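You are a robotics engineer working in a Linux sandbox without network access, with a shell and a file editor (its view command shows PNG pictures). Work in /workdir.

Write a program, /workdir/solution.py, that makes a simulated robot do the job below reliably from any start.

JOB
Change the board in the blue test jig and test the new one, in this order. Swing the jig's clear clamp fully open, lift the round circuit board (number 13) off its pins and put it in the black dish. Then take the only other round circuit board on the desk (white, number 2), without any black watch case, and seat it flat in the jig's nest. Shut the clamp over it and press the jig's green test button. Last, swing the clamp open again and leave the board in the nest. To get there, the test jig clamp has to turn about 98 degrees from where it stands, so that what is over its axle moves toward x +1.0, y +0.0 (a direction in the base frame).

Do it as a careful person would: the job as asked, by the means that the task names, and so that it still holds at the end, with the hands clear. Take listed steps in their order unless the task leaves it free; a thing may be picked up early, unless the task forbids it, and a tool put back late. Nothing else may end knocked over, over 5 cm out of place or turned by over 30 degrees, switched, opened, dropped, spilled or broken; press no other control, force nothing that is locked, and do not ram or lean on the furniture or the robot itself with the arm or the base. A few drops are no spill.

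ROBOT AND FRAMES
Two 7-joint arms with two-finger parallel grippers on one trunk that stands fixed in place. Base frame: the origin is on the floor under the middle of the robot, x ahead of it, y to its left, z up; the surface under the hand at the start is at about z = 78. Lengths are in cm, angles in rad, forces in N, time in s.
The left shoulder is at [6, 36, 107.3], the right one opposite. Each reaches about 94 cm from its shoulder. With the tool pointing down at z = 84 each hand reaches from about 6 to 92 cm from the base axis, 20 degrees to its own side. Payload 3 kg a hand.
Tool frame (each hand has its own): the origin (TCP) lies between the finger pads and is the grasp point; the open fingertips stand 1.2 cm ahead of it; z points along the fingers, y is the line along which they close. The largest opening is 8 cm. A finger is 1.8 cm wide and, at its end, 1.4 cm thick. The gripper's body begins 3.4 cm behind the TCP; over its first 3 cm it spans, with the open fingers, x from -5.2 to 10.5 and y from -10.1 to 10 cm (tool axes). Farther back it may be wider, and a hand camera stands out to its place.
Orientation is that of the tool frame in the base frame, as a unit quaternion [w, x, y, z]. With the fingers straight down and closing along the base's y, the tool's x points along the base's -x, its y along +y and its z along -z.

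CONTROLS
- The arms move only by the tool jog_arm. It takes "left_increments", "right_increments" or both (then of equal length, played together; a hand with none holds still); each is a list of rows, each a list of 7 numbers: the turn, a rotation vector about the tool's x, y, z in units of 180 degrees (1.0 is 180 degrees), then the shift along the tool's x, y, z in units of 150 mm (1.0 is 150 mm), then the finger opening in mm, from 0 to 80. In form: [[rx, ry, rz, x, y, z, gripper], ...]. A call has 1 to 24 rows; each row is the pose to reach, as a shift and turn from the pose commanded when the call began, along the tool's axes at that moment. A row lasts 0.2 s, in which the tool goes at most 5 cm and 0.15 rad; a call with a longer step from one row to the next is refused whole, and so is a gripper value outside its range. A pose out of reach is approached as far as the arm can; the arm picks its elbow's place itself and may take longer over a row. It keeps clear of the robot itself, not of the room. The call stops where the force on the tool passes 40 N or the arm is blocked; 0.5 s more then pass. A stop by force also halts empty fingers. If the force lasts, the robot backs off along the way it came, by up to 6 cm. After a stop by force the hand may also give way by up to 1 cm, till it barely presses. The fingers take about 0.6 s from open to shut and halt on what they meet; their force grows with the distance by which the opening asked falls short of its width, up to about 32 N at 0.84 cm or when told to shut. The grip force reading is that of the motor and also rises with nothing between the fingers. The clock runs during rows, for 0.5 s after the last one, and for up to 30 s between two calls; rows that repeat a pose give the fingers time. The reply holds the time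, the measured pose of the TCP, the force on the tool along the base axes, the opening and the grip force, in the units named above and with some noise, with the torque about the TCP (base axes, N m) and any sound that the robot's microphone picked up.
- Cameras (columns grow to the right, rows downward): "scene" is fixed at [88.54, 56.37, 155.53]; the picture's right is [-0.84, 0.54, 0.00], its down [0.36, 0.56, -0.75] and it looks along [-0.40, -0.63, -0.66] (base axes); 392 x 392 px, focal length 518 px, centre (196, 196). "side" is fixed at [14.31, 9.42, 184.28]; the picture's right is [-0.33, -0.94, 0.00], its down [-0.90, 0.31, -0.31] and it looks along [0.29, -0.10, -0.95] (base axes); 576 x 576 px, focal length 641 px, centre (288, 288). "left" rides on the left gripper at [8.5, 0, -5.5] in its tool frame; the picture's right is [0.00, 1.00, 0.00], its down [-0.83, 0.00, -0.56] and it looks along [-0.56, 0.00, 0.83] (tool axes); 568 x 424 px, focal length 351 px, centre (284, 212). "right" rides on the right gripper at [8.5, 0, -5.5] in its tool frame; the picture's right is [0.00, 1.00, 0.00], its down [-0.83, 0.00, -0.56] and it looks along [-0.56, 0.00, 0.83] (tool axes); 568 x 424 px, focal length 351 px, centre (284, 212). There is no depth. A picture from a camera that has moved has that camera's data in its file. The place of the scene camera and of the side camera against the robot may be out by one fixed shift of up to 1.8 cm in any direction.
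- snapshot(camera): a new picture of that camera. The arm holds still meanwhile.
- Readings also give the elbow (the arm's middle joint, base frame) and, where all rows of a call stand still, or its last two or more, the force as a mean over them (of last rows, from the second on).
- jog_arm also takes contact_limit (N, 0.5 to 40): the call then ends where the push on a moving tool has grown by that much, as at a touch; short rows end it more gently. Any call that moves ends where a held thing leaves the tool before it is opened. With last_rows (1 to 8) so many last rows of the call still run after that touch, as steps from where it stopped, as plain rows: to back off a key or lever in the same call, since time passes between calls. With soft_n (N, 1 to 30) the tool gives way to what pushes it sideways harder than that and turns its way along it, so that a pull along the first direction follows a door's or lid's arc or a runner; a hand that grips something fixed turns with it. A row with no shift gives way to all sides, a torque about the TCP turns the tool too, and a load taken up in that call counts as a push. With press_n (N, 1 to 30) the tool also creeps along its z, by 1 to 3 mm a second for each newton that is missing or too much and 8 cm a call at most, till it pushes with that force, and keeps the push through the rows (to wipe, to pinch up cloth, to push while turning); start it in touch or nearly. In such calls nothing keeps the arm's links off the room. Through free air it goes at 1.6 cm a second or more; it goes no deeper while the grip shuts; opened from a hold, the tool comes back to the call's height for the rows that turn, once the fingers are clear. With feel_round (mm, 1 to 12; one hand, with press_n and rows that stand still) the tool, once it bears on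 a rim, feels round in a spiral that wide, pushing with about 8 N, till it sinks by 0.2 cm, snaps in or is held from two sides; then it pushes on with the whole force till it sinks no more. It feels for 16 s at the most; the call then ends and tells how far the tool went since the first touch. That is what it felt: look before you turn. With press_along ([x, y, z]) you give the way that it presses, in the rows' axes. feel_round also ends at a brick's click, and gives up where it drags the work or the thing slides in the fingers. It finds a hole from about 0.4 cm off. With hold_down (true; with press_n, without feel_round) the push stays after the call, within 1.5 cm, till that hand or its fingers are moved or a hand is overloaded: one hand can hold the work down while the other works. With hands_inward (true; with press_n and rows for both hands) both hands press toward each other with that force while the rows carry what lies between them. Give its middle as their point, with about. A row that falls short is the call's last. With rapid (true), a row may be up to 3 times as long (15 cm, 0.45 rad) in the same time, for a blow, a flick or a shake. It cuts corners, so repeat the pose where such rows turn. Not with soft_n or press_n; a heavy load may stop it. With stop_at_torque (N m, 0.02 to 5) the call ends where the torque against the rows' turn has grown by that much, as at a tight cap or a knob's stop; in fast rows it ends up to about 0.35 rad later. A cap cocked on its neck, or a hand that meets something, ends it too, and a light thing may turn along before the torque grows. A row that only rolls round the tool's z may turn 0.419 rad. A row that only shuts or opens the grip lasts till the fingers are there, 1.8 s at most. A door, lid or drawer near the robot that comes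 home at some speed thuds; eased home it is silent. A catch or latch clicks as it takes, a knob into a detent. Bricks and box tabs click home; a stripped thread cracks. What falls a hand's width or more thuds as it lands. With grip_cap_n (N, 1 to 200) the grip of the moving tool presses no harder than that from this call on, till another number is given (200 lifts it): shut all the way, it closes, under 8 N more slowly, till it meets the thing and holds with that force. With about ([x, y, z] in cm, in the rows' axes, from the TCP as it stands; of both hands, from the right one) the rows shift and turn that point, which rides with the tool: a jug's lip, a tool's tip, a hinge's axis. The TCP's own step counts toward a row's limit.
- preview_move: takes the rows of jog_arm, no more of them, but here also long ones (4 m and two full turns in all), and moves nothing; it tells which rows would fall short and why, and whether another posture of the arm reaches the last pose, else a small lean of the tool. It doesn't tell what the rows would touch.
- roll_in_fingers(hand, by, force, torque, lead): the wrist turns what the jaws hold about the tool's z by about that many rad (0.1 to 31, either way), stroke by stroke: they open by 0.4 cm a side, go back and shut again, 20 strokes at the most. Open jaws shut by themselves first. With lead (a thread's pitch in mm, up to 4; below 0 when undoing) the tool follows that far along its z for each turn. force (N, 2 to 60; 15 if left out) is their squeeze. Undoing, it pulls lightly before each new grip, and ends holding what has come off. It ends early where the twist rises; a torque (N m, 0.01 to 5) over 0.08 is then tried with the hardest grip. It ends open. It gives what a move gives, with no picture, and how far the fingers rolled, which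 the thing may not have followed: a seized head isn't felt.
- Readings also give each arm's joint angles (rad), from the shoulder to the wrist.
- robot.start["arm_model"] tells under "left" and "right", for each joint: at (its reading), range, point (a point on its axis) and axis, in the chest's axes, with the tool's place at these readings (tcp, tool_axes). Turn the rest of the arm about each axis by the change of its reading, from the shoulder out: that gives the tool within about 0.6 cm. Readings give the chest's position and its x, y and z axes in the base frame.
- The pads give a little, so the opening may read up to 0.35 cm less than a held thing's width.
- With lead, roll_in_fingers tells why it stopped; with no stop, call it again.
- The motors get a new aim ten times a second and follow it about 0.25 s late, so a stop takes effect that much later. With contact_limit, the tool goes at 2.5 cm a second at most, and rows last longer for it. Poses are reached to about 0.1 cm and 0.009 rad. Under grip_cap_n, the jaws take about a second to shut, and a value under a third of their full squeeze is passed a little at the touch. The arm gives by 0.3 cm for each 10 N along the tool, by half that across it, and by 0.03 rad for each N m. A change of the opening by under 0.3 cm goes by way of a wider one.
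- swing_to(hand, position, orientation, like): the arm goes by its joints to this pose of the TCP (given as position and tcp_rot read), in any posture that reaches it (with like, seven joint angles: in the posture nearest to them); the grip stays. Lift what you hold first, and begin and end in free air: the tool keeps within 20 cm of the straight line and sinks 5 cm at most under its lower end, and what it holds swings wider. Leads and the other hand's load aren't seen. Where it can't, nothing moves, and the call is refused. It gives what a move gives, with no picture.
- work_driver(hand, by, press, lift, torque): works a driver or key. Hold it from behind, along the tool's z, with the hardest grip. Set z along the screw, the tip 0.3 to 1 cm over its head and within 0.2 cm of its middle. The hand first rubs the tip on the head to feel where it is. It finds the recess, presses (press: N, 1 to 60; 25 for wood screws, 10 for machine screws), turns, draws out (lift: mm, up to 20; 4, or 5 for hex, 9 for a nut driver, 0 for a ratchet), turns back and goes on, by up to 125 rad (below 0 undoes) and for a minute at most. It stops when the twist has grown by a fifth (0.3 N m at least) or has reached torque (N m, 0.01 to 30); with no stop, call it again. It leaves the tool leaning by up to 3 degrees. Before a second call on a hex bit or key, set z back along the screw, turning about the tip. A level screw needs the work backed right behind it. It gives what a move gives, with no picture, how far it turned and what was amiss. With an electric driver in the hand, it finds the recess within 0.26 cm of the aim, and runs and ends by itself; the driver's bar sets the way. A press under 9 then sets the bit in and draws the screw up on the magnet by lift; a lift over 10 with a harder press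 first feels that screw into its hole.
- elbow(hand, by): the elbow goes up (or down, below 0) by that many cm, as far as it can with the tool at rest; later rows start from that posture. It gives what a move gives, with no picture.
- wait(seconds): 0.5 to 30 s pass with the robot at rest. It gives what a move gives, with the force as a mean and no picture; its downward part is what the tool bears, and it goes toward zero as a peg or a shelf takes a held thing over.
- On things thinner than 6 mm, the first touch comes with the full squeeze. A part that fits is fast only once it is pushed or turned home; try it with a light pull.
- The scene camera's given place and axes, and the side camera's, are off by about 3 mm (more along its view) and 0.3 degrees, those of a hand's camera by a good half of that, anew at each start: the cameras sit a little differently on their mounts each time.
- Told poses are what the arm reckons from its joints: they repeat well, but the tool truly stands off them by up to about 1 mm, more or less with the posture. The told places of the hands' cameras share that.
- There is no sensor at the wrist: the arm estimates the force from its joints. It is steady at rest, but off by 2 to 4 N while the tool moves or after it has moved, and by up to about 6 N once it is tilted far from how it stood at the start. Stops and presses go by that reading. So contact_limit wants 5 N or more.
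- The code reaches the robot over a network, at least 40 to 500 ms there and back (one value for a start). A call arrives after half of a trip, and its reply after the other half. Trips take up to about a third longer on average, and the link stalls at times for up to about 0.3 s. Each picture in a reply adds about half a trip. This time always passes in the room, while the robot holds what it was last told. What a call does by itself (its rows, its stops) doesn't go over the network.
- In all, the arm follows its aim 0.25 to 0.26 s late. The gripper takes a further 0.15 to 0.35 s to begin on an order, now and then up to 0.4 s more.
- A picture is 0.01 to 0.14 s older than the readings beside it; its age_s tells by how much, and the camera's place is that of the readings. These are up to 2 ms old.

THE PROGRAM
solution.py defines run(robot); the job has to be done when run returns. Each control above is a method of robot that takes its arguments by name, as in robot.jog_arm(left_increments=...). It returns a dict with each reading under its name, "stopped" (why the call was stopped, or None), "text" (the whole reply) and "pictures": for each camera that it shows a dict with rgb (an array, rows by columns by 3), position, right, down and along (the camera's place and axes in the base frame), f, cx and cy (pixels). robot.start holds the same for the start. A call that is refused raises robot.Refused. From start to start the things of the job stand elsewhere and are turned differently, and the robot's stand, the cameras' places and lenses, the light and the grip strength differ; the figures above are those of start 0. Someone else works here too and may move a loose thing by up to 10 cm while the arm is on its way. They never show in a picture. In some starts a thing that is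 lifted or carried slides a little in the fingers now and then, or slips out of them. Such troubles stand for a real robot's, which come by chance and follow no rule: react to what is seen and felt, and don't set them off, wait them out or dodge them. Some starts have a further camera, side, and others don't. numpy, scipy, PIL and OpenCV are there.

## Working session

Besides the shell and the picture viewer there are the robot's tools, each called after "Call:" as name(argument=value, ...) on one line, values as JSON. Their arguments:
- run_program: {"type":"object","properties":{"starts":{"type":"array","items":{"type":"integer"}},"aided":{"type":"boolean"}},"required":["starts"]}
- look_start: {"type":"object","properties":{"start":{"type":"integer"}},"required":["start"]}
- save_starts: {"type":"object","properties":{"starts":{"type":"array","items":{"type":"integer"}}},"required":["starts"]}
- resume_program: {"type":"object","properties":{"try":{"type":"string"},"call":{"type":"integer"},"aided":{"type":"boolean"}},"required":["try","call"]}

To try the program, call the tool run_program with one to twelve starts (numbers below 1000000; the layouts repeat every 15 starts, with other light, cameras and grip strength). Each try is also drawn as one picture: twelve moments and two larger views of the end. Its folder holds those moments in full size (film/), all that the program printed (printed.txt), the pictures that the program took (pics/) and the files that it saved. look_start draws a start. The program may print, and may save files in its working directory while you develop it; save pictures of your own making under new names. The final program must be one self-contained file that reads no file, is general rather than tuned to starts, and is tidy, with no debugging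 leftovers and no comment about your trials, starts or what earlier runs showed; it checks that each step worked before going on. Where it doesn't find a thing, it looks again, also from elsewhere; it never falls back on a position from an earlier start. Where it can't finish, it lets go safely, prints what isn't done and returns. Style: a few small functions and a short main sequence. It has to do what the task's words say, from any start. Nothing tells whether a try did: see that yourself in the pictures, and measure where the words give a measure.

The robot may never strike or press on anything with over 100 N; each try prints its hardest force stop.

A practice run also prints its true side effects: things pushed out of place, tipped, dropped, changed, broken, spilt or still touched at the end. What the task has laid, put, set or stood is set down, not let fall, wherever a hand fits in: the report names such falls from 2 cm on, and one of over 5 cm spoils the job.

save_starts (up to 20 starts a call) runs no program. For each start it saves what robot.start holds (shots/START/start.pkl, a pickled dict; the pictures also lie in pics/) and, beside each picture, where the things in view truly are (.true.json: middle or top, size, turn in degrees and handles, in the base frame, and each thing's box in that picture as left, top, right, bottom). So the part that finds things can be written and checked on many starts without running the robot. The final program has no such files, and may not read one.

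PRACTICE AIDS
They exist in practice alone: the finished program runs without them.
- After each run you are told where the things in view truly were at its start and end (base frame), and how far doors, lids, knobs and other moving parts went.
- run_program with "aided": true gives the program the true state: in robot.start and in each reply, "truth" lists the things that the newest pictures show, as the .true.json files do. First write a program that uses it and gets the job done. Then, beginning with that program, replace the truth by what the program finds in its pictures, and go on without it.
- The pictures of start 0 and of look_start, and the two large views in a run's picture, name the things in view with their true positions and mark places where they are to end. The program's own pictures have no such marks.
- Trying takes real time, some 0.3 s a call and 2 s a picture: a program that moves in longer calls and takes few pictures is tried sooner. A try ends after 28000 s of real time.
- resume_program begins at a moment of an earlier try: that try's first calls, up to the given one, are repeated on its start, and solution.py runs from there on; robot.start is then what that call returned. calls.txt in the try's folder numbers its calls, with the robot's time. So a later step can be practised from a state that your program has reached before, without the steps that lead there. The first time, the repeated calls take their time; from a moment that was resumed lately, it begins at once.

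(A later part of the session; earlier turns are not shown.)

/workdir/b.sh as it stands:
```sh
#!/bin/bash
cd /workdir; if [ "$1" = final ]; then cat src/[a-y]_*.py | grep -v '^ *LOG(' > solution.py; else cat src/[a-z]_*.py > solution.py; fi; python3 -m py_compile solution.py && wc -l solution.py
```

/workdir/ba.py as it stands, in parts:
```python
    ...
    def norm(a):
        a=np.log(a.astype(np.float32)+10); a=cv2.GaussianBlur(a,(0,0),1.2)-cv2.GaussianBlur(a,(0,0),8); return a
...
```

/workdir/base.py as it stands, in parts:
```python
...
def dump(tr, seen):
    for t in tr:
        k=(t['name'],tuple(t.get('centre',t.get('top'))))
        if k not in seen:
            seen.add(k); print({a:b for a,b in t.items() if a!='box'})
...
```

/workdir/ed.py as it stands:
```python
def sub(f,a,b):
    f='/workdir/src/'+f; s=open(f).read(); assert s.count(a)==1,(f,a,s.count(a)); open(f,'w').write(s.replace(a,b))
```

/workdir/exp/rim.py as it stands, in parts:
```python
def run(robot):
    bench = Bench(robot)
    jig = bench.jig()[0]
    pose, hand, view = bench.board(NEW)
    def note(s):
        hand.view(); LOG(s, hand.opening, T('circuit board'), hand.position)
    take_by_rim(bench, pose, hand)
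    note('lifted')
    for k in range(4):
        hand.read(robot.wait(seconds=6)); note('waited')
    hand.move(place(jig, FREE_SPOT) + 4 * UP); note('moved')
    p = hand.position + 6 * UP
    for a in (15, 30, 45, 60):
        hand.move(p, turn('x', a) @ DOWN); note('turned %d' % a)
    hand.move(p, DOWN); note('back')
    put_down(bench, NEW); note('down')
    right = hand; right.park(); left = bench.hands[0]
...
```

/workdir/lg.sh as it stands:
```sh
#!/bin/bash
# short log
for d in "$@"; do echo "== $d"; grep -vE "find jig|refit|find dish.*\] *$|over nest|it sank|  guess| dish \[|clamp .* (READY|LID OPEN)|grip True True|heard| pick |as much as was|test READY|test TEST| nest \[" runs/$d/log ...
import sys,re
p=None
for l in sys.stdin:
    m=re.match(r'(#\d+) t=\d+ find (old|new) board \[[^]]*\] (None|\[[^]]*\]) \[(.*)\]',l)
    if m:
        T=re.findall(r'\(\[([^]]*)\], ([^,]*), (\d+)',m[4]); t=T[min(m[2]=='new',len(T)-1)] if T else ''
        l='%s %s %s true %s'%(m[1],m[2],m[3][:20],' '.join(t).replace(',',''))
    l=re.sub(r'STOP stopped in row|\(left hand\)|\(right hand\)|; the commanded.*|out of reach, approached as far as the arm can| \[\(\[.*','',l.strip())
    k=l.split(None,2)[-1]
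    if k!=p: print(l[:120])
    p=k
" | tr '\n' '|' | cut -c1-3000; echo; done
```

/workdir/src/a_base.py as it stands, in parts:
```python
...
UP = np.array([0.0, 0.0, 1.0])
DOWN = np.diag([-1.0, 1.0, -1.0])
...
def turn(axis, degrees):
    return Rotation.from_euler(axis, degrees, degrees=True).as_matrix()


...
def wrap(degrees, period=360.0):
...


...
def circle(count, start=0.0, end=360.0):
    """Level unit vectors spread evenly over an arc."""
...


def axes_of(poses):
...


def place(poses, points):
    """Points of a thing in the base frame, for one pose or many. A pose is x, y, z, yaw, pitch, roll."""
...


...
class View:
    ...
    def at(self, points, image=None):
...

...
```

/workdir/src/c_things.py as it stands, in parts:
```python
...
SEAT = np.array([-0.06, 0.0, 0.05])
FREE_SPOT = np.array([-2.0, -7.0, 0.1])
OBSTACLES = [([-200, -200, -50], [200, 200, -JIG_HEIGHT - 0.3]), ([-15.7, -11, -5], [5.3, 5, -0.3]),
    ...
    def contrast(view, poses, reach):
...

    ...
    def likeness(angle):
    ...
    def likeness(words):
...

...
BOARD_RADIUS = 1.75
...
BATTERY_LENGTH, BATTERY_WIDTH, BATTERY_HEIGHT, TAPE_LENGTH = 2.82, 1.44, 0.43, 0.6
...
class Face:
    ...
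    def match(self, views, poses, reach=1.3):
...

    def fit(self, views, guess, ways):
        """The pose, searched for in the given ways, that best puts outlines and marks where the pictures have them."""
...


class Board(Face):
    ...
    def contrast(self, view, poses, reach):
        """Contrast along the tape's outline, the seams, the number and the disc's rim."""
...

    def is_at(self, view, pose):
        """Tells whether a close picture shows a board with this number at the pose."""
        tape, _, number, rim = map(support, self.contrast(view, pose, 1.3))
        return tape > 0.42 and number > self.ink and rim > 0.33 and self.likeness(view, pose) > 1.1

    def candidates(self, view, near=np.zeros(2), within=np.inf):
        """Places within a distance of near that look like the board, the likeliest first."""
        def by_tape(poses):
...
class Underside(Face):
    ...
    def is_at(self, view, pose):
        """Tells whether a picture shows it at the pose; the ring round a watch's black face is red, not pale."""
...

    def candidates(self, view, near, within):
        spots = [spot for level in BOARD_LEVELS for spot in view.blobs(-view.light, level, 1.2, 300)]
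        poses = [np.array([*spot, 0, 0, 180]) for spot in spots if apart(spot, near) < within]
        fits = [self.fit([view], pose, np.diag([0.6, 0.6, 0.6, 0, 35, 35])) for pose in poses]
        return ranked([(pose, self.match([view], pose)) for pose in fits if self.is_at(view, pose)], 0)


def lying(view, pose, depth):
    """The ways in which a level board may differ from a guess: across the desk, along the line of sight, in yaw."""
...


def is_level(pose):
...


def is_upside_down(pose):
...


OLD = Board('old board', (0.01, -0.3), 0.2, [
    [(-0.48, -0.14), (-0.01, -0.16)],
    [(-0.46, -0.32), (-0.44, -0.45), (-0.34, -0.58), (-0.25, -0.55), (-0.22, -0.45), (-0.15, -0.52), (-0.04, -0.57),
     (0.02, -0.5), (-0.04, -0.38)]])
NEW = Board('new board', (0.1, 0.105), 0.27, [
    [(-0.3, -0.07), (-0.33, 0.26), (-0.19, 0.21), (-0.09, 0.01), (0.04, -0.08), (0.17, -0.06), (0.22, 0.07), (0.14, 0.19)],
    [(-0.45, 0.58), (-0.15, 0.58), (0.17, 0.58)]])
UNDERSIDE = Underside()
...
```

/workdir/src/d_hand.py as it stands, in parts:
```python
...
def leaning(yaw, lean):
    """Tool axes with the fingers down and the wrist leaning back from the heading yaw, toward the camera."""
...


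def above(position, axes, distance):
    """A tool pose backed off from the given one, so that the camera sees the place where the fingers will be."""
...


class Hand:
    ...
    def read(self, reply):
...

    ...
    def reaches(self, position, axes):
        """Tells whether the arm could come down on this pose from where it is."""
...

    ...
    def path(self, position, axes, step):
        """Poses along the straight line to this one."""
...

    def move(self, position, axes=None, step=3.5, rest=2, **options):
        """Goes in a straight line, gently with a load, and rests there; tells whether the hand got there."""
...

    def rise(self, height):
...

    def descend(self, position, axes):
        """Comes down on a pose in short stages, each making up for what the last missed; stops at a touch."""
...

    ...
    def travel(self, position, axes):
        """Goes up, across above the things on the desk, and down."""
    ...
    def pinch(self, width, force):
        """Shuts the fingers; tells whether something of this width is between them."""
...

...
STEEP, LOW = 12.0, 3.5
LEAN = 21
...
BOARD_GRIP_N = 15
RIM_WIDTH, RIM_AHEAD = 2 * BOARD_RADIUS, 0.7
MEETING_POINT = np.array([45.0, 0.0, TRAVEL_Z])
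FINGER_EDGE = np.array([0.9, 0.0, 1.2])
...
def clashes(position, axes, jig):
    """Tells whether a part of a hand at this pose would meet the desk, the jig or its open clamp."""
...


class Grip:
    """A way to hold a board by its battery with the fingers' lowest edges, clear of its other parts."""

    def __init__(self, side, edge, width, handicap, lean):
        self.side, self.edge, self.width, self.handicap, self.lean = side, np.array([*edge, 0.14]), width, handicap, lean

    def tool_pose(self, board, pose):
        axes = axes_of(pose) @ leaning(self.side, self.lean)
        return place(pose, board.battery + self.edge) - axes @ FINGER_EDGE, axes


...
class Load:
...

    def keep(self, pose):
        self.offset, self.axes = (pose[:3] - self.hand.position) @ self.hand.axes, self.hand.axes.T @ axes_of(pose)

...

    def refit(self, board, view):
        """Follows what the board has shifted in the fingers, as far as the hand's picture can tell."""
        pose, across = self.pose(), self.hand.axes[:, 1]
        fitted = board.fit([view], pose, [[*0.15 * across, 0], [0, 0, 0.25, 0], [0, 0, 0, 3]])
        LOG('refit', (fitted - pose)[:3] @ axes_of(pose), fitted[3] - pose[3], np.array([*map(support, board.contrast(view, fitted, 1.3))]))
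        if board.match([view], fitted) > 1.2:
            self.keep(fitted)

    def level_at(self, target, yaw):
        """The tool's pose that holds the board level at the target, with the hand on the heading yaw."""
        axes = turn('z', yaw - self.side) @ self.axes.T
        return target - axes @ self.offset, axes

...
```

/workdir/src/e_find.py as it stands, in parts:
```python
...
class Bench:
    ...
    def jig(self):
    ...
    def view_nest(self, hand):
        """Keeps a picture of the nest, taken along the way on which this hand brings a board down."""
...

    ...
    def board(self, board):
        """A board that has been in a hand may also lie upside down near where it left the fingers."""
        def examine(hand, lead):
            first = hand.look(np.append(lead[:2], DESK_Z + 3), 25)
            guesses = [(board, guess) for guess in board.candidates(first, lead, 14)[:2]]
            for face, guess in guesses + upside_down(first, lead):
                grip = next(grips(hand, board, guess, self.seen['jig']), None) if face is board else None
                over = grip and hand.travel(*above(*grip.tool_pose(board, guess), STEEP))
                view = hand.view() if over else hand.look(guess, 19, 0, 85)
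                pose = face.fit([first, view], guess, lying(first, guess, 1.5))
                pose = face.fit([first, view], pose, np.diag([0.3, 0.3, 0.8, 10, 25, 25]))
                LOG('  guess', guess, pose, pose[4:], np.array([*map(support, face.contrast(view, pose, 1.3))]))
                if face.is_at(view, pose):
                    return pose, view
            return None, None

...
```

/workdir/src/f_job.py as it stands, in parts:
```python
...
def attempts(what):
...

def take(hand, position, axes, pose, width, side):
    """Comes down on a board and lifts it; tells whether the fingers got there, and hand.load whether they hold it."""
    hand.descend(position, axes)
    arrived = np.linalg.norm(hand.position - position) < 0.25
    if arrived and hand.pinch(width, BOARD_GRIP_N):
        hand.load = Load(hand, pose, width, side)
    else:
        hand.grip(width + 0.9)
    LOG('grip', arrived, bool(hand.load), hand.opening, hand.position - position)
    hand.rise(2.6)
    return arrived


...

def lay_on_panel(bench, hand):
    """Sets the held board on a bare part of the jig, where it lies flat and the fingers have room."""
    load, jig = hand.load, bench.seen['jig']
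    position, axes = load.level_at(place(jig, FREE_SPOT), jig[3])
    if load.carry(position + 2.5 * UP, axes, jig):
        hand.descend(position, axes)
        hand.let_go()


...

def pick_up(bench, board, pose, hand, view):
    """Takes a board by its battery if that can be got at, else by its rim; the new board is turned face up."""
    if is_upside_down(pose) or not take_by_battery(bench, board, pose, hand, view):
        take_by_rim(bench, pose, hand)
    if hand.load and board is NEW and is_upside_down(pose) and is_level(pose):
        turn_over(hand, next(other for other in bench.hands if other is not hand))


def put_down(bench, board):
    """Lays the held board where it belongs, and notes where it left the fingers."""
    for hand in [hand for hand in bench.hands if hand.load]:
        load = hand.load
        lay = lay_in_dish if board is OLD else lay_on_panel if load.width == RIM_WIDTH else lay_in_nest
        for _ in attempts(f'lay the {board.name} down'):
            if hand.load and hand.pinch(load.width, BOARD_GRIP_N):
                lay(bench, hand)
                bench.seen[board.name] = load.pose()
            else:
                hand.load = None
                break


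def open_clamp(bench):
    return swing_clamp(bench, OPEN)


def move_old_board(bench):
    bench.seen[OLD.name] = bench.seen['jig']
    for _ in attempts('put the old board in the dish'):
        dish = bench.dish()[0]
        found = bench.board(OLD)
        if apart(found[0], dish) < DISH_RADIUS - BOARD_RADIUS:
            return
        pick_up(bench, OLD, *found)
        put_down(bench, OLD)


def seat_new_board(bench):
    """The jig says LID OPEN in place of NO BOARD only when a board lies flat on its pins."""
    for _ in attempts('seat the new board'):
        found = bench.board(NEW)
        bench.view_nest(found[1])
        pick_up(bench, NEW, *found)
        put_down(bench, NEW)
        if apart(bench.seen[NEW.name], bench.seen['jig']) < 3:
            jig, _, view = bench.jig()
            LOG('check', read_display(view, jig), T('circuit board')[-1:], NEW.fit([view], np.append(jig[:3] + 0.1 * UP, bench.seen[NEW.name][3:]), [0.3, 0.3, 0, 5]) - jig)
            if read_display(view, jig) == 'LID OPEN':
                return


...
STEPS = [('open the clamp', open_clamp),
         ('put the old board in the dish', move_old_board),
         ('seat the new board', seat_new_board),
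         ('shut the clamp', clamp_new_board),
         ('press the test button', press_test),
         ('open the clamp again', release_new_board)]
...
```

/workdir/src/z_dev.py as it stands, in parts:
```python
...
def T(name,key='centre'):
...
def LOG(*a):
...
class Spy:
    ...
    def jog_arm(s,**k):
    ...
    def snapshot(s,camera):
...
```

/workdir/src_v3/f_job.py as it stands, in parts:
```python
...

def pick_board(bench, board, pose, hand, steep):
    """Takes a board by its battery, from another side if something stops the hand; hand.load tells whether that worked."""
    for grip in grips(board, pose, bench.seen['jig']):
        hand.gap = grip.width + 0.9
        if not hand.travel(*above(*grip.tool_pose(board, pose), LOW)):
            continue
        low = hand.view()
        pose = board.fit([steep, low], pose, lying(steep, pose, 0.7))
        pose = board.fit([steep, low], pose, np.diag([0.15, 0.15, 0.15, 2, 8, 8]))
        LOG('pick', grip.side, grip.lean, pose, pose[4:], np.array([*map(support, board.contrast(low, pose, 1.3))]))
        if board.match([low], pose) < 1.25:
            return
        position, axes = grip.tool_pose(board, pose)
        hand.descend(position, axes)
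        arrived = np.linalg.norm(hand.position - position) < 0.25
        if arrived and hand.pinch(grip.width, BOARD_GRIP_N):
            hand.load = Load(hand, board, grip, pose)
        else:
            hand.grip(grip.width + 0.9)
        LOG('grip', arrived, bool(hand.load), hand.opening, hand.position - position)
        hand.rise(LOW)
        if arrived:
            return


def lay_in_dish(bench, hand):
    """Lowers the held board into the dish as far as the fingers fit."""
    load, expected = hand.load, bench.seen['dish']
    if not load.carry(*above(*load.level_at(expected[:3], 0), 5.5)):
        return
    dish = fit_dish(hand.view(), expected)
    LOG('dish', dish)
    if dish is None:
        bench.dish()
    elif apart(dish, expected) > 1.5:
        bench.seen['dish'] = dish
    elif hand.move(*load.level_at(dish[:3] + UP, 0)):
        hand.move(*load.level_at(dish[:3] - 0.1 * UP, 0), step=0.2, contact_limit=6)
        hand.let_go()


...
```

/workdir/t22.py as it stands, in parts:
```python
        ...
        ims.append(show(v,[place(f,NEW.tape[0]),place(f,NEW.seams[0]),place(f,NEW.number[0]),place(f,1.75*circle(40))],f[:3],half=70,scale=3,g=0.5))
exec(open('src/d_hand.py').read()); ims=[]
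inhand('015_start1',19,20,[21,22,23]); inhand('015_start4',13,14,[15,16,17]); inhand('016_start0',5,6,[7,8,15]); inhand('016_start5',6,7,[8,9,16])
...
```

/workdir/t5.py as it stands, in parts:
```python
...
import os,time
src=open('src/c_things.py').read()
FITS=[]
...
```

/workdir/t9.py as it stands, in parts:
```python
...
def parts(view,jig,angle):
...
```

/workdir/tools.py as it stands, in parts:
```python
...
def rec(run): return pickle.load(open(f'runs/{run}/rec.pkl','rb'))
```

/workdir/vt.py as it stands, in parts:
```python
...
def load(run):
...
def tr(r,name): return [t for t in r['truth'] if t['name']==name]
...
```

View /workdir/o.png

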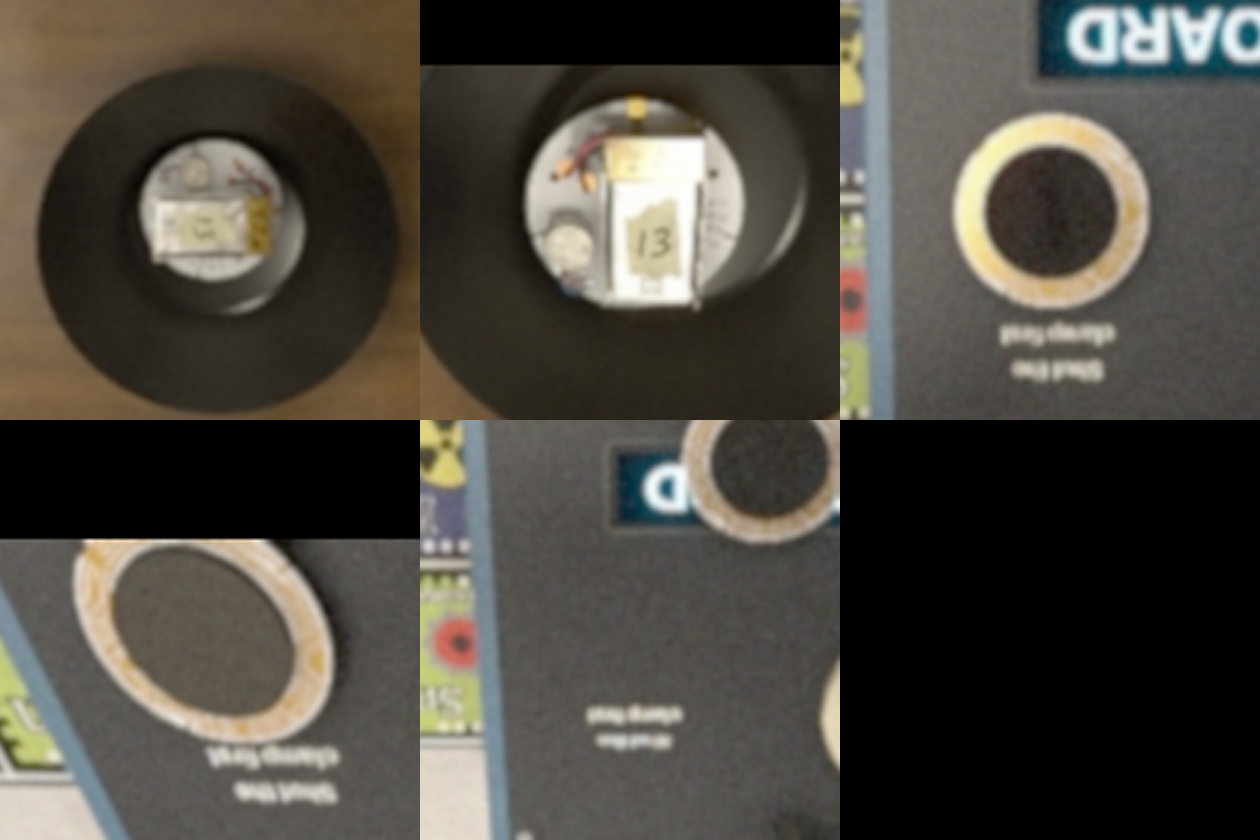

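```bash
cd /workdir && awk '$2>222 && $2<241' runs/031_start3/calls.txt | tr '\n' ';'; cat > solution.py <<'E'
import numpy as np
def run(robot):
    s=robot.start; print(s['left_position'],s['left_contact_force'],s['left_finger_gap'])
    for g in (41,38,35,30,0):
        r=robot.jog_arm(left_increments=[[0,0,0,0,0,0,g]]*4,grip_cap_n=15)
        print(g,r['stopped'],r['left_position'],r['left_contact_force'],r['left_finger_gap'],r['left_grasp_force'])
    robot.snapshot(camera='left')
E
cat > t4.py <<'E'
from vt import *
import re,os,sys
rows=[]
for run in sorted(os.listdir('runs')):
    if int(run[:3])<23 or not os.path.exists(f'runs/{run}/rec.pkl') or run[:3] in('026','030'): continue
    R=load(run); L=open(f'runs/{run}/log.txt').read().split('\n'); first=None
    for k,l in enumerate(L):
        if ' guess ' not in l: continue
        n=int(l[1:].split()[0])-1; A=[np.array(a.split(),float) for a in re.findall(r'\[([^]]*)\]',l)]
        if ' guess ' not in L[k-1] and not any(' guess ' in m for m in L[max([i for i in range(k) if ' find ' in L[i]]+[0]):k]): first=n-1
        if len(A[-1])==2: continue
        p=np.r_[A[1],A[2] if len(A)==4 else [0,0]]
        name=next(re.search('find (old|new)',m).group(1) for m in L[k:] if re.search('find (old|new)',m))
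        b=OLD if name=='old' else NEW; r=R[n]
        if not r['truth']: continue
        B=tr(r,'circuit board'); d=[np.linalg.norm(np.array(t['centre'])-p[:3]) for t in B]
        lab='false'
        if d and min(d)<1.2:
            t=B[int(np.argmin(d))]; dy=abs(wrap(t['yaw']+(180 if name=='old' else 220)-p[3])); lab='true' if dy<10 and (len(B)<2 or int(np.argmin(d))==(name=='new')) else 'other'
        F=[np.r_[[*map(support,b.contrast(v,p,1.3))],b.likeness(v,p[None])] for v in (R[first]['v'],r['v'])]
        R[first].pop('v',0); r.pop('v',0)
        rows.append((lab,name,run,n,p,np.array(F)))
pickle.dump(rows,open('isat.pkl','wb'))
E
python3 t4.py; cat > t4b.py <<'E'
from vt import *
rows=pickle.load(open('isat.pkl','rb'))
for how,f in(('close',lambda F:F[1]),('max',lambda F:F.max(0)),('mean',lambda F:F.mean(0))):
 print(how)
 for name in('old','new'):
  for lab in('true','other','false'):
    X=np.array([f(r[5]) for r in rows if r[0]==lab and r[1]==name])
    ok=(X[:,0]>0.42)&(X[:,2]>(0.2 if name=='old' else .27))&(X[:,3]>0.33)&(X[:,4]>1.1) if len(X) else 0
    if len(X): print('  ',name,lab,len(X),'pass',ok.sum(),*(('min',X.min(0)) if lab=='true' else ('max',X.max(0))))
E
python3 t4b.py
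```

```text
109 225.4 s jog_arm;110 227.4 s jog_arm;111 228.7 s jog_arm;112 229.9 s jog_arm;113 231.2 s jog_arm;114 234.1 s jog_arm;115 235.8 s jog_arm;116 236.8 s jog_arm;117 238.8 s jog_arm;118 240.4 s jog_arm;close
   old true 60 pass 55 min [ 0.22  0.08  0.22  0.4  -0.92]
   old other 39 pass 4 max [0.57 0.24 0.32 0.87 1.74]
   old false 14 pass 1 max [0.53 0.47 0.38 0.43 1.71]
   new true 67 pass 67 min [0.58 0.14 0.3  0.42 1.3 ]
   new other 77 pass 0 max [0.46 0.17 0.21 1.22 1.8 ]
   new false 121 pass 0 max [0.63 0.61 0.59 0.46 1.61]
max
   old true 60 pass 60 min [0.52 0.16 0.23 0.4  1.33]
   old other 39 pass 4 max [0.62 0.24 0.32 0.87 1.74]
   old false 14 pass 1 max [0.53 0.47 0.49 0.43 1.71]
   new true 67 pass 67 min [0.58 0.18 0.3  0.42 1.39]
   new other 77 pass 0 max [0.56 0.26 0.21 1.22 1.89]
   new false 121 pass 3 max [0.63 0.67 0.59 0.59 1.64]
mean
   old true 60 pass 51 min [0.45 0.11 0.15 0.39 0.43]
   old other 39 pass 0 max [0.56 0.17 0.18 0.79 1.71]
   old false 14 pass 0 max [0.53 0.36 0.41 0.41 1.58]
   new true 67 pass 64 min [0.55 0.13 0.24 0.37 1.32]
   new other 77 pass 0 max [0.48 0.2  0.15 1.15 1.84]
   new false 121 pass 0 max [0.63 0.6  0.48 0.52 1.57]
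```

Call:
resume_program(try="runs/031_start3", call=113, aided=true)

```text
start 3: the program ran to its end; ended at 240 s after 6 calls; force stops 1, the hardest at 40 N; side effects: jig is still touched; picture: runs/032_start3/film.png
truly, at the start (base frame, cm): test jig clamp middle [66.7, 16.5, 83.7], turned to 0.0 degrees (shut 0.0, open 100.0); circuit board middle [66.7, 16.5, 82.5], turned -90.0 degrees; parts dish middle [40.5, 25.8, 79.2], turned -58.0 degrees; circuit board middle [74.6, -15.7, 79.5], turned -90.0 degrees; test jig nest top [66.7, 16.5, 82.0], turned -90.0 degrees; test jig test button middle [58.4, 13.5, 82.1], slid to -0.0 (shut 0.0, open 0.2); wristwatch middle [67.1, -15.2, 80.2], turned -90.0 degrees; build list middle [56.0, -25.7, 78.0], its own corners [[51.8, -14.5, 78.0], [48.9, -35.3, 78.0], [60.3, -36.9, 78.0], [63.2, -16.1, 78.0]], 100% lying open; first part of the stud strap middle [68.2, -11.7, 79.6], turned to -0.3 degrees (shut -40.0, open 40.0); first part of the holed strap middle [69.4, -17.8, 79.6], turned to 0.3 degrees (shut -40.0, open 40.0); second part of the stud strap middle [70.2, -10.5, 79.1], turned to -0.1 degrees (shut -40.0, open 40.0); test jig erase button middle [58.4, 9.1, 82.1], slid to -0.0 (shut 0.0, open 0.2); charger power switch middle [53.7, 44.9, 81.7], slid to 0.0 (shut 0.0, open 1.2); charger middle [56.5, 36.5, 79.7], turned -90.0 degrees; test jig flash button middle [58.4, 17.9, 82.1], slid to -0.0 (shut 0.0, open 0.2); test jig power switch middle [54.5, 12.9, 82.7], slid to 1.2 (shut 0.0, open 1.2)
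truly, at the end (base frame, cm): test jig clamp middle [71.0, 16.5, 87.1], turned to 100.0 degrees (shut 0.0, open 100.0); circuit board middle [40.3, 25.8, 78.8], turned -90.0 degrees; parts dish middle [40.5, 25.8, 79.2], turned -58.0 degrees; circuit board middle [60.5, 12.5, 82.4], turned -179.0 degrees; test jig nest top [66.7, 16.5, 82.0], turned -90.0 degrees; test jig test button middle [58.4, 13.5, 82.1], slid to -0.0 (shut 0.0, open 0.2); test jig middle [61.5, 13.5, 80.9], turned -90.0 degrees; test jig erase button middle [58.4, 9.1, 82.1], slid to -0.0 (shut 0.0, open 0.2); test jig spring pins middle [66.6, 16.5, 82.2], slid to -0.0 (shut 0.0, open 0.1); test jig flash button middle [58.4, 17.9, 82.1], slid to -0.0 (shut 0.0, open 0.2); test jig power switch middle [54.5, 12.9, 82.7], slid to 1.2 (shut 0.0, open 1.2); rubber stamp middle [78.5, 17.5, 81.9], turned -90.0 degrees; pill pouch middle [76.5, -6.8, 78.0], its own corners [[72.1, -2.1, 78.0], [73.0, -12.1, 78.0], [81.0, -11.4, 78.0], [80.1, -1.4, 78.0]], 100% lying open; second part of the stud strap middle [70.2, -10.6, 79.1], turned to -0.1 degrees (shut -40.0, open 40.0); first part of the stud strap middle [68.2, -11.7, 79.6], turned to -0.4 degrees (shut -40.0, open 40.0); third part of the stud strap middle [72.6, -10.5, 78.9], turned to 0.1 degrees (shut -40.0, open 40.0)
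truly, parts that move: test jig clamp turns from 0 (shut) to 100 (open) degrees: 0 at the start, 0 to 100 on the way, 100 at the end; test jig test button slides from 0 (shut) to 2 (open) mm: -0 at the start, -0 to -0 on the way, -0 at the end; first part of the stud strap turns from -40 (shut) to 40 (open) degrees: -0.3 at the start, -0.4 to -0.3 on the way, -0.4 at the end; first part of the holed strap turns from -40 (shut) to 40 (open) degrees: 0.3 at the start, 0.3 to 0.9 on the way, 0.9 at the end; second part of the stud strap turns from -40 (shut) to 40 (open) degrees: -0.1 at the start, -0.1 to -0.1 on the way, -0.1 at the end; test jig erase button slides from 0 (shut) to 2 (open) mm: -0 at the start, -0 to -0 on the way, -0 at the end; charger power switch slides from 0 (shut) to 12 (open) mm: 0 at the start, 0 to 0 on the way, 0 at the end; test jig flash button slides from 0 (shut) to 2 (open) mm: -0 at the start, -0 to -0 on the way, -0 at the end
[64.48, 9.58, 83.18] [0.9, 0.2, 1.3] 4.37
41 None [64.47, 9.58, 83.18] [0.2, 0.2, 3.0] 4.08 0.0
38 None [64.47, 9.58, 83.18] [0.2, 0.3, 3.0] 3.78 0.0
35 None [64.47, 9.58, 83.18] [0.0, 0.1, 3.1] 3.48 0.1
30 None [64.44, 9.58, 83.18] [-0.3, 0.2, 3.3] 3.08 0.1
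0 stopped in row 1 (left hand): the force on the tool passed its limit at 40 N (the readings are from after the stop); the commanded pose is now the measured one [64.44, 9.65, 83.21] [0.4, -0.1, 0.6] 0.0 0.1
```

```bash
cd /workdir && python3 - <<'E'
from vt import *
rows=pickle.load(open('isat.pkl','rb'))
for r in rows:
    X=r[5].max(0); ok=(X[0]>0.42)&(X[2]>(0.2 if r[1]=='old' else .27))&(X[3]>0.33)&(X[4]>1.1)
    if ok and r[0]!='true': print(*r[:4],r[4].round(1),r[5][0],r[5][1])
for name in ('old','new'):
    X=np.array([r[5].max(0) for r in rows if r[0]=='true' and r[1]==name]); print(name,np.sort(X,axis=0)[:4])
E
```

```text
other old 025_start11 12 [64.5 14.4 82.1 75.9  0.   0. ] [0.34 0.   0.04 0.36 1.63] [0.44 0.24 0.32 0.42 1.71]
other old 025_start11 15 [64.6 14.4 82.1 72.2  0.   0. ] [0.24 0.   0.02 0.19 1.61] [0.47 0.19 0.31 0.38 1.74]
other old 025_start11 18 [64.6 14.3 82.  73.2  0.   0. ] [0.27 0.   0.03 0.18 1.59] [0.45 0.19 0.31 0.4  1.69]
false old 025_start11 29 [64.9 14.3 81.6 71.5  0.   0. ] [0.14 0.   0.   0.14 1.45] [0.45 0.26 0.29 0.43 1.71]
other old 025_start11 32 [64.7 14.3 81.9 74.4  0.   0. ] [0.27 0.   0.03 0.16 1.61] [0.45 0.23 0.31 0.43 1.72]
false new 028_start14 35 [ 76.4  42.6  76.6 -47.2   1.6  -5.1] [0.31 0.12 0.37 0.44 1.43] [ 0.42  0.13  0.25  0.27 -1.64]
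false new 028_start14 97 [ 92.8  40.6  83.7 138.7   0.    0. ] [0.44 0.07 0.29 0.42 1.44] [ 0.32  0.1   0.27  0.29 -3.47]
false new 028_start14 182 [98.6 40.5 78.8 72.2  5.1 -6.8] [0.43 0.08 0.24 0.44 1.54] [0.38 0.08 0.28 0.41 1.49]
old [[0.52 0.16 0.23 0.4  1.33]
 [0.53 0.17 0.28 0.41 1.37]
 [0.53 0.19 0.28 0.46 1.37]
 [0.53 0.2  0.28 0.46 1.37]]
new [[0.58 0.18 0.3  0.42 1.39]
 [0.61 0.18 0.39 0.42 1.41]
 [0.61 0.21 0.42 0.46 1.42]
 [0.61 0.22 0.42 0.46 1.43]]
```

```bash
cd /workdir && python3 - <<'E'
from ed import sub
sub('c_things.py','''    def is_at(self, view, pose):
        """Tells whether a close picture shows a board with this number at the pose."""
        tape, _, number, rim = map(support, self.contrast(view, pose, 1.3))
        return tape > 0.42 and number > self.ink and rim > 0.33 and self.likeness(view, pose) > 1.1
''','''    def is_at(self, views, pose):
        """Tells whether a board with this number is at the pose; the last picture is a close one, and glare may hide the tape in one."""
        tape, _, number, rim = np.transpose([[*map(support, self.contrast(view, pose, 1.3))] for view in views])
        likeness = max(self.likeness(view, pose) for view in views)
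        return tape.max() > 0.45 and number[-1] > self.ink and rim[-1] > 0.33 and likeness > 1.1
''')
sub('c_things.py','''    def is_at(self, view, pose):
        """Tells whether a picture shows it at the pose; the ring round a watch's black face is red, not pale."""
        disc, ring = (place(pose, radius * circle(32) - 0.2 * UP) for radius in (0.9, 1.48))
        paler = np.quantile(view.at(ring, view.light), 0.3) - np.quantile(view.at(disc, view.light), 0.7)
        inner, outer = map(support, self.contrast(view, pose, 1.3))
        return paler > 0.15 and np.median(view.at(ring, view.green)) > -0.25 and inner > 0.6 and outer > 0.45
''','''    def is_at(self, views, pose):
        """Tells whether all the pictures show it at the pose; the ring round a watch's black face is red, not pale."""
        def shows(view):
            paler = np.quantile(view.at(ring, view.light), 0.3) - np.quantile(view.at(disc, view.light), 0.7)
            inner, outer = map(support, self.contrast(view, pose, 1.3))
            return paler > 0.15 and np.median(view.at(ring, view.green)) > -0.25 and inner > 0.55 and outer > 0.4

        disc, ring = (place(pose, radius * circle(32) - 0.2 * UP) for radius in (0.9, 1.48))
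        return all(map(shows, views))
''')
sub('c_things.py','if self.is_at(view, pose)], 0)','if self.is_at([view], pose)], 0)')
sub('e_find.py','face.is_at(view, pose)','face.is_at([first, view], pose)')
sub('e_find.py',"next(grips(hand, board, guess, self.seen['jig']), None) if face is board else None","next(grips(hand, board, guess, self.seen['jig']), None)")

s=open('src/d_hand.py').read()
a=s.index('class Grip'); b=s.index('    def keep(self')
s=s[:a]+'''class BatteryGrip:
    """A way to hold a board by its battery with the fingers' lowest edges, clear of its other parts."""

    def __init__(self, board, side, edge, width, handicap, lean):
        self.side, self.width, self.handicap, self.lean = side, width, handicap, lean
        self.edge = board.battery + [*edge, 0.14]

    def tool_pose(self, pose):
        axes = axes_of(pose) @ leaning(self.side, self.lean)
        return place(pose, self.edge) - axes @ FINGER_EDGE, axes


class RimGrip:
    """A way to hold a board that lies upside down or wedged: with the fingers straight down on both sides of its rim."""
    width = 2 * BOARD_RADIUS

    def __init__(self, yaw):
        self.yaw = yaw

    def tool_pose(self, pose):
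        return pose[:3] + RIM_AHEAD * UP, leaning(self.yaw, 0)


def grips(hand, board, pose, jig):
    """The grips that the hand can get at, the handiest first: the most upright one from each side of the battery, then the rim."""
    def clear(grip, slack=0.0):
        position, axes = grip.tool_pose(pose)
        return not clashes(position + slack * UP, axes, jig)

    found = []
    for way in ((180, (-0.32, 0), BATTERY_WIDTH, 0), (0, (-1.1, 0), BATTERY_WIDTH, 40),
                (-90, (0, 0.62), BATTERY_LENGTH, 40), (90, (0, -0.62), BATTERY_LENGTH, 40)):
        found += list(filter(clear, (BatteryGrip(board, *way, LEAN + more) for more in (0, 5, 11))))[:1]
    found.sort(key=lambda grip: abs(wrap(pose[3] + grip.side - jig[3])) + grip.handicap)
    slope = axes_of(pose)[:, 2]
    yaws = jig[3] + np.array([0, 45, -45, 90]) if is_level(pose) else [wrap(np.degrees(np.arctan2(slope[1], slope[0])), 180)]
    found = ([] if is_upside_down(pose) else found) + [grip for grip in map(RimGrip, yaws) if clear(grip, 0.6)]
    return (grip for grip in found if hand.reaches(*grip.tool_pose(pose)))


class Load:
    """A board in a hand."""

    def __init__(self, hand, grip, pose):
        self.hand, self.grip, self.by_rim = hand, grip, isinstance(grip, RimGrip)
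        self.taken_at = hand.position, hand.axes
        self.keep(pose)

'''+s[b:]
s=s.replace('''        """The tool's pose that holds the board level at the target, with the hand on the heading yaw."""
        axes = turn('z', yaw - self.side) @ self.axes.T
''','''        """The tool's pose that holds the board at the target as it is to lie, with the hand on the heading yaw."""
        axes = leaning(yaw, 0) if self.by_rim else turn('z', yaw - self.grip.side) @ self.axes.T
''')
s=s.replace('RIM_WIDTH, RIM_AHEAD = 2 * BOARD_RADIUS, 0.7\n','RIM_AHEAD = 0.75\n')
open('src/d_hand.py','w').write(s)
sub('e_find.py','grip.tool_pose(board, guess)','grip.tool_pose(guess)')

s=open('src/f_job.py').read()
a=s.index('def take(hand'); b=s.index('def lay_on_panel')
s=s[:a]+'''def pick_board(bench, board, pose, hand, steep):
    """Takes a board, in another way if something stops the hand; hand.load tells whether that worked."""
    face = UNDERSIDE if is_upside_down(pose) else board
    for grip in grips(hand, board, pose, bench.seen['jig']):
        hand.gap = grip.width + 0.9
        if not hand.travel(*above(*grip.tool_pose(pose), LOW)):
            continue
        low = hand.view()
        pose = face.fit([steep, low], pose, lying(steep, pose, 0.7))
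        pose = face.fit([steep, low], pose, np.diag([0.15, 0.15, 0.15, 2, 8, 8]))
        LOG('pick', vars(grip).get('side', 'rim'), pose, pose[4:], np.array([*map(support, face.contrast(low, pose, 1.3))]))
        if face.match([low], pose) < 1.0:
            return
        position, axes = grip.tool_pose(pose)
        hand.descend(position, axes)
        arrived = np.linalg.norm(hand.position - position) < 0.25
        if arrived and hand.pinch(grip.width, BOARD_GRIP_N):
            hand.load = Load(hand, grip, pose)
        else:
            hand.grip(grip.width + 0.9)
        LOG('grip', arrived, bool(hand.load), hand.opening, hand.position - position)
        hand.rise(2.6)
        if arrived:
            return


def turn_over(giver, taker):
    """Passes a board that is held by its rim to the other hand, which faces the first and so holds it the other way up."""
    def facing(hand, distance):
        axes = turn('x', -90 * hand.side) @ DOWN @ turn('z', 45)
        return MEETING_POINT - (RIM_AHEAD + distance) * axes[:, 2], axes

    grip = giver.load.grip
    taker.gap = grip.width + 1.2
    met = (taker.travel(*facing(taker, 8)) and giver.travel(*facing(giver, 0))
           and taker.move(*facing(taker, 0), step=0.6, contact_limit=10))
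    if met and taker.pinch(grip.width, BOARD_GRIP_N):
        giver.grip(grip.width + 1.2)
        giver.load, taker.load = None, Load(taker, grip, giver.load.pose())
    else:
        taker.grip(grip.width + 1.2)
    LOG('handed', met, bool(taker.load), taker.opening, T('circuit board'))
    for hand in sorted((giver, taker), key=lambda hand: bool(hand.load)):
        hand.move(*facing(hand, 8))
        hand.move(MEETING_POINT + [0, (12 if hand.load else 30) * hand.side, 0], DOWN)


'''+s[b:]
a=s.index('def pick_up'); b=s.index('def open_clamp')
s=s[:a]+'''def put_down(bench, board):
    """Lays the held board where it belongs, or where it can be gripped better; notes where it left the fingers."""
    for hand in [hand for hand in bench.hands if hand.load]:
        load = hand.load
        lay = lay_in_dish if board is OLD else lay_on_panel if load.by_rim else lay_in_nest
        for _ in attempts(f'lay the {board.name} down'):
            if not (hand.load and hand.pinch(load.grip.width, BOARD_GRIP_N)):
                break
            lay(bench, hand)
            bench.seen[board.name] = load.pose()
        hand.load = None


'''+s[b:]
s=s.replace('        pick_up(bench, OLD, *found)\n','        pick_board(bench, OLD, *found)\n')
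s=s.replace('''        found = bench.board(NEW)
        bench.view_nest(found[1])
        pick_up(bench, NEW, *found)
''','''        pose, hand, view = bench.board(NEW)
        bench.view_nest(hand)
        pick_board(bench, NEW, pose, hand, view)
        if hand.load and is_upside_down(pose) and is_level(pose):
            turn_over(hand, next(other for other in bench.hands if other is not hand))
''')
open('src/f_job.py','w').write(s)
E
cat > exp/flip.py <<'E'


def flip_first(bench):
    global grips
    bench.jig()
    pose, hand, view = bench.board(NEW)
    old = grips
    grips = lambda *a: (g for g in old(*a) if isinstance(g, RimGrip))
    pick_board(bench, NEW, pose, hand, view)
    grips = old
    turn_over(hand, next(other for other in bench.hands if other is not hand))
    put_down(bench, NEW)

STEPS.insert(2, ('flip', flip_first))
E
./e.sh flip; sed -n '/^def put_back/,+8p;/    def put_back/,+6p' solution.py
```

```text
1068 solution.py
    def put_back(self):
        if self.hand.travel(*above(*self.taken_at, LOW)):
            self.hand.descend(*self.taken_at)
        self.hand.let_go()


# ---------------------------------------------------------------- finding things
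```

```bash
cd /workdir && python3 - <<'E'
from ed import sub
sub('f_job.py','''        giver.load, taker.load = None, Load(taker, grip, giver.load.pose())
''','''        giver.load.pass_to(taker)
''')
sub('d_hand.py','''    def refit(self''','''    def pass_to(self, hand):
        pose = self.pose()
        self.hand.load, self.hand, hand.load = None, hand, self
        self.keep(pose)

    def refit(self''')
E
./e.sh flip
```

```text
1073 solution.py
```

Call:
run_program(starts=[10,6], aided=true)

```text
start 10: the program ran to its end; ended at 433 s after 219 calls; force stops 1, the hardest at 40 N; side effects: none; picture: runs/033_start10/film.png
truly, at the start (base frame, cm): test jig clamp middle [66.7, 16.5, 83.7], turned to 0.0 degrees (shut 0.0, open 100.0); circuit board middle [66.7, 16.5, 82.5], turned -90.0 degrees; parts dish middle [35.0, 28.1, 79.2], turned 123.0 degrees; circuit board middle [74.6, -15.7, 79.5], turned -90.0 degrees; test jig nest top [66.7, 16.5, 82.0], turned -90.0 degrees; test jig test button middle [58.4, 13.5, 82.1], slid to -0.0 (shut 0.0, open 0.2); charger power switch middle [53.7, 44.9, 81.7], slid to 0.0 (shut 0.0, open 1.2); test jig power switch middle [54.5, 12.9, 82.7], slid to 1.2 (shut 0.0, open 1.2); test jig erase button middle [58.4, 9.1, 82.1], slid to -0.0 (shut 0.0, open 0.2); charger middle [56.5, 36.5, 79.7], turned -90.0 degrees; twin-tip probe middle [68.0, 39.9, 78.6], turned -90.0 degrees; multimeter dial middle [73.1, 53.5, 82.1], turned to 0.0 degrees (shut 0.0, open 120.0); test jig flash button middle [58.4, 17.9, 82.1], slid to -0.0 (shut 0.0, open 0.2); test jig middle [61.5, 13.5, 80.9], turned -90.0 degrees; probe lead middle [73.4, 43.5, 78.7]; wristwatch middle [67.1, -15.2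, 80.2], turned -90.0 degrees
truly, at the end (base frame, cm): test jig clamp middle [71.0, 16.7, 87.1], turned to 100.0 degrees (shut 0.0, open 100.0); circuit board middle [35.0, 28.2, 78.8], turned -89.0 degrees; parts dish middle [35.0, 28.1, 79.2], turned 124.0 degrees; circuit board middle [66.6, 16.7, 82.5], turned -130.0 degrees; test jig nest top [66.6, 16.7, 82.0], turned -89.0 degrees; test jig test button middle [58.4, 13.6, 82.1], slid to -0.0 (shut 0.0, open 0.2); charger power switch middle [53.7, 44.9, 81.7], slid to 0.0 (shut 0.0, open 1.2); charger middle [56.5, 36.5, 79.7], turned -90.0 degrees; top gift box lid middle [73.2, -44.5, 94.5], turned to -0.0 degrees (shut 0.0, open 150.0); top gift box middle [73.5, -44.6, 91.8], turned -96.0 degrees; build list middle [56.0, -25.7, 78.0], its own corners [[51.8, -14.5, 78.0], [48.9, -35.3, 78.0], [60.3, -36.9, 78.0], [63.2, -16.1, 78.0]], 100% lying open; test jig flash button middle [58.3, 18.0, 82.1], slid to -0.0 (shut 0.0, open 0.2); middle gift box lid middle [73.6, -44.1, 89.0], turned to -0.0 degrees (shut 0.0, open 150.0); test jig power switch middle [54.5, 12.9, 82.7], slid to 1.2 (shut 0.0, open 1.2); middle gift box middle [73.9, -44.1, 86.3], turned -94.0 degrees; twin-tip probe middle [68.0, 39.9, 78.6], turned -90.0 degrees
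truly, parts that move: test jig clamp turns from 0 (shut) to 100 (open) degrees: 0 at the start, 0 to 100 on the way, 100 at the end; test jig test button slides from 0 (shut) to 2 (open) mm: -0 at the start, -0 to 2 on the way, -0 at the end; charger power switch slides from 0 (shut) to 12 (open) mm: 0 at the start, 0 to 0 on the way, 0 at the end; test jig power switch slides from 0 (shut) to 12 (open) mm: 12 at the start, 12 to 12 on the way, 12 at the end; test jig erase button slides from 0 (shut) to 2 (open) mm: -0 at the start, -0 to -0 on the way, -0 at the end; multimeter dial turns from 0 (shut) to 120 (open) degrees: 0 at the start, 0 to 0 on the way, 0 at the end; test jig flash button slides from 0 (shut) to 2 (open) mm: -0 at the start, -0 to -0 on the way, -0 at the end; bottom gift box lid turns from 0 (shut) to 150 (open) degrees: -0 at the start, -0 to -0 on the way, -0 at the end

start 6: the program ran to its end; ended at 448 s after 223 calls; force stops 0; side effects: none; picture: runs/033_start6/film.png
truly, at the start (base frame, cm): test jig clamp middle [66.7, 11.5, 83.7], turned to 0.0 degrees (shut 0.0, open 100.0); circuit board middle [66.7, 11.5, 82.5], turned -90.0 degrees; parts dish middle [28.3, 1.9, 79.2], turned -88.0 degrees; circuit board middle [74.6, -20.7, 79.5], turned -90.0 degrees; test jig nest top [66.7, 11.5, 82.0], turned -90.0 degrees; test jig test button middle [58.4, 8.5, 82.1], slid to -0.0 (shut 0.0, open 0.2); charger power switch middle [53.7, 39.9, 81.7], slid to 0.0 (shut 0.0, open 1.2); charger middle [56.5, 31.5, 79.7], turned -90.0 degrees; wristwatch middle [67.1, -20.2, 80.2], turned -90.0 degrees; first part of the stud strap middle [68.2, -16.7, 79.6], turned to -0.3 degrees (shut -40.0, open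 40.0); build list middle [56.0, -30.7, 78.0], its own corners [[51.8, -19.5, 78.0], [48.9, -40.3, 78.0], [60.3, -41.9, 78.0], [63.2, -21.1, 78.0]], 100% lying open; test jig erase button middle [58.4, 4.1, 82.1], slid to -0.0 (shut 0.0, open 0.2); first part of the holed strap middle [69.4, -22.8, 79.6], turned to 0.3 degrees (shut -40.0, open 40.0); second part of the stud strap middle [70.2, -15.5, 79.1], turned to -0.1 degrees (shut -40.0, open 40.0); test jig power switch middle [54.5, 7.9, 82.7], slid to 1.2 (shut 0.0, open 1.2); second part of the holed strap middle [71.4, -21.8, 79.2], turned to 0.4 degrees (shut -40.0, open 40.0)
truly, at the end (base frame, cm): test jig clamp middle [70.9, 11.5, 87.1], turned to 100.0 degrees (shut 0.0, open 100.0); circuit board middle [28.8, 1.7, 78.8], turned -89.0 degrees; parts dish middle [28.3, 1.9, 79.2], turned -88.0 degrees; circuit board middle [66.6, 11.5, 82.5], turned -130.0 degrees; test jig nest top [66.6, 11.5, 82.0], turned -90.0 degrees; test jig test button middle [58.3, 8.5, 82.1], slid to -0.0 (shut 0.0, open 0.2); charger power switch middle [53.7, 39.9, 81.7], slid to 0.0 (shut 0.0, open 1.2); charger middle [56.5, 31.5, 79.7], turned -90.0 degrees; build list middle [56.0, -30.7, 78.0], its own corners [[51.8, -19.5, 78.0], [48.9, -40.3, 78.0], [60.3, -41.9, 78.0], [63.2, -21.1, 78.0]], 100% lying open; top gift box lid middle [73.2, -49.5, 94.5], turned to -0.0 degrees (shut 0.0, open 150.0); top gift box middle [73.4, -49.6, 91.8], turned -96.0 degrees; middle gift box lid middle [73.6, -49.1, 89.0], turned to -0.0 degrees (shut 0.0, open 150.0); twin-tip probe middle [68.0, 34.9, 78.6], turned -90.0 degrees; test jig flash button middle [58.3, 12.9, 82.1], slid to -0.0 (shut 0.0, open 0.2); middle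 gift box middle [73.8, -49.1, 86.3], turned -94.0 degrees; wristwatch middle [67.1, -20.2, 80.2], turned -90.0 degrees
truly, parts that move: test jig clamp turns from 0 (shut) to 100 (open) degrees: 0 at the start, 0 to 100 on the way, 100 at the end; test jig test button slides from 0 (shut) to 2 (open) mm: -0 at the start, -0 to 2 on the way, -0 at the end; charger power switch slides from 0 (shut) to 12 (open) mm: 0 at the start, 0 to 0 on the way, 0 at the end; first part of the stud strap turns from -40 (shut) to 40 (open) degrees: -0.3 at the start, -0.3 to -0.3 on the way, -0.3 at the end; test jig erase button slides from 0 (shut) to 2 (open) mm: -0 at the start, -0 to -0 on the way, -0 at the end; first part of the holed strap turns from -40 (shut) to 40 (open) degrees: 0.3 at the start, 0.3 to 0.3 on the way, 0.3 at the end; second part of the stud strap turns from -40 (shut) to 40 (open) degrees: -0.1 at the start, -0.1 to -0.1 on the way, -0.1 at the end; test jig power switch slides from 0 (shut) to 12 (open) mm: 12 at the start, 12 to 12 on the way, 12 at the end
```

```bash
cd /workdir && ./lg.sh 033_start10 033_start6; grep -h " pick " runs/033_*/log.txt | cut -c1-120
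```

```text
== 033_start10
#6 t=41    left hand : row 11 (row 11: the arm is stretched; short by 0.4 cm and 0.0|#10 old [66.63 16.5 82.58 89 true 66.7 16.5 82.5 -90.0 0|#12 t=81 dish 0 [ 35.04  28.06  80.  -180. ]|#15 old [35.  28.14 78.84 91 true 35.0 28.2 78.8 -89.0 0|#20 new [ 74.67 -15.77 79.36 true 74.6 -15.7 79.5 -90.0 0|#21 t=178 handed True True 3.39|#21 t=202    1 : the force on the tool passed its limit at 40 N (the readings|#23 new [64.74 9.49 82.66 -3 true 64.8 9.5 82.4 -180.0 180|#25 t=258 handed True True 3.39|#27 new [ 64.89  9.56 82.3 1 true 64.9 9.5 82.4 -89.0 0|#31 t=352 check LID OPEN|#36 t=402 clamp -0.50 FAIL|

== 033_start6
#9 old [66.56 11.5 82.5 90. true 66.7 11.5 82.5 -90.0 0|#11 t=78 dish 0 [ 28.37  1.93  80.  -180. ]|#14 old [28.64 1.71 78.88 89 true 28.8 1.7 78.8 -89.0 0|#19 new [ 74.77 -20.79 79.21 true 74.6 -20.7 79.5 -90.0 0|#20 t=174 handed True True 3.38|#22 new [64.56 4.44 82.6 16. true 64.7 4.5 82.4 180.0 180|#24 t=253 handed True True 3.38|#26 new [ 64.51  4.57 82.51  true 64.7 4.6 82.4 -90.0 0|#30 t=339 check LID OPEN|#34 t=398 test FAIL|#35 t=410 clamp -0.50 FAIL|

#11 t=62 pick -90 [66.75 16.47 82.4 91.08] [-0.84 -1.25] [0.38 0.11 0.38 0.48]
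#21 t=142 pick rim [ 74.59 -15.69 79.52 130.19] [0.78 1.17] [0.47 0.37 0.59 0.64]
#25 t=224 pick rim [64.77 9.48 82.49 0.07] [ -6.07 179.91] [0.8 0.92]
#29 t=316 pick -90 [ 64.88  9.56 82.31 133.07] [-0.5 -1.96] [0.37 0.2 0.42 0.59]
#10 t=59 pick -90 [66.62 11.51 82.42 89.86] [-0.41 1.6 ] [0.46 0.32 0.25 0.52]
#20 t=140 pick rim [ 74.68 -20.71 79.34 130.67] [0.56 0.47] [0.45 0.55 0.7 0.63]
#24 t=221 pick rim [64.57 4.46 82.56 6.54] [ -4.89 179.4 ] [0.86 0.95]
#28 t=306 pick -90 [ 64.54  4.6  82.45 131.44] [-0.6 -2. ] [0.48 0.15 0.45 0.69]
```

```bash
cd /workdir && python3 - <<'E'
from ed import sub
sub('c_things.py','FREE_SPOT = np.array([-2.0, -7.0, 0.1])','FREE_SPOT = np.array([-2.0, -7.0, 0.3])')
E
./b.sh; rm -rf src_v4; cp -r src src_v4
```

```text
1059 solution.py
```

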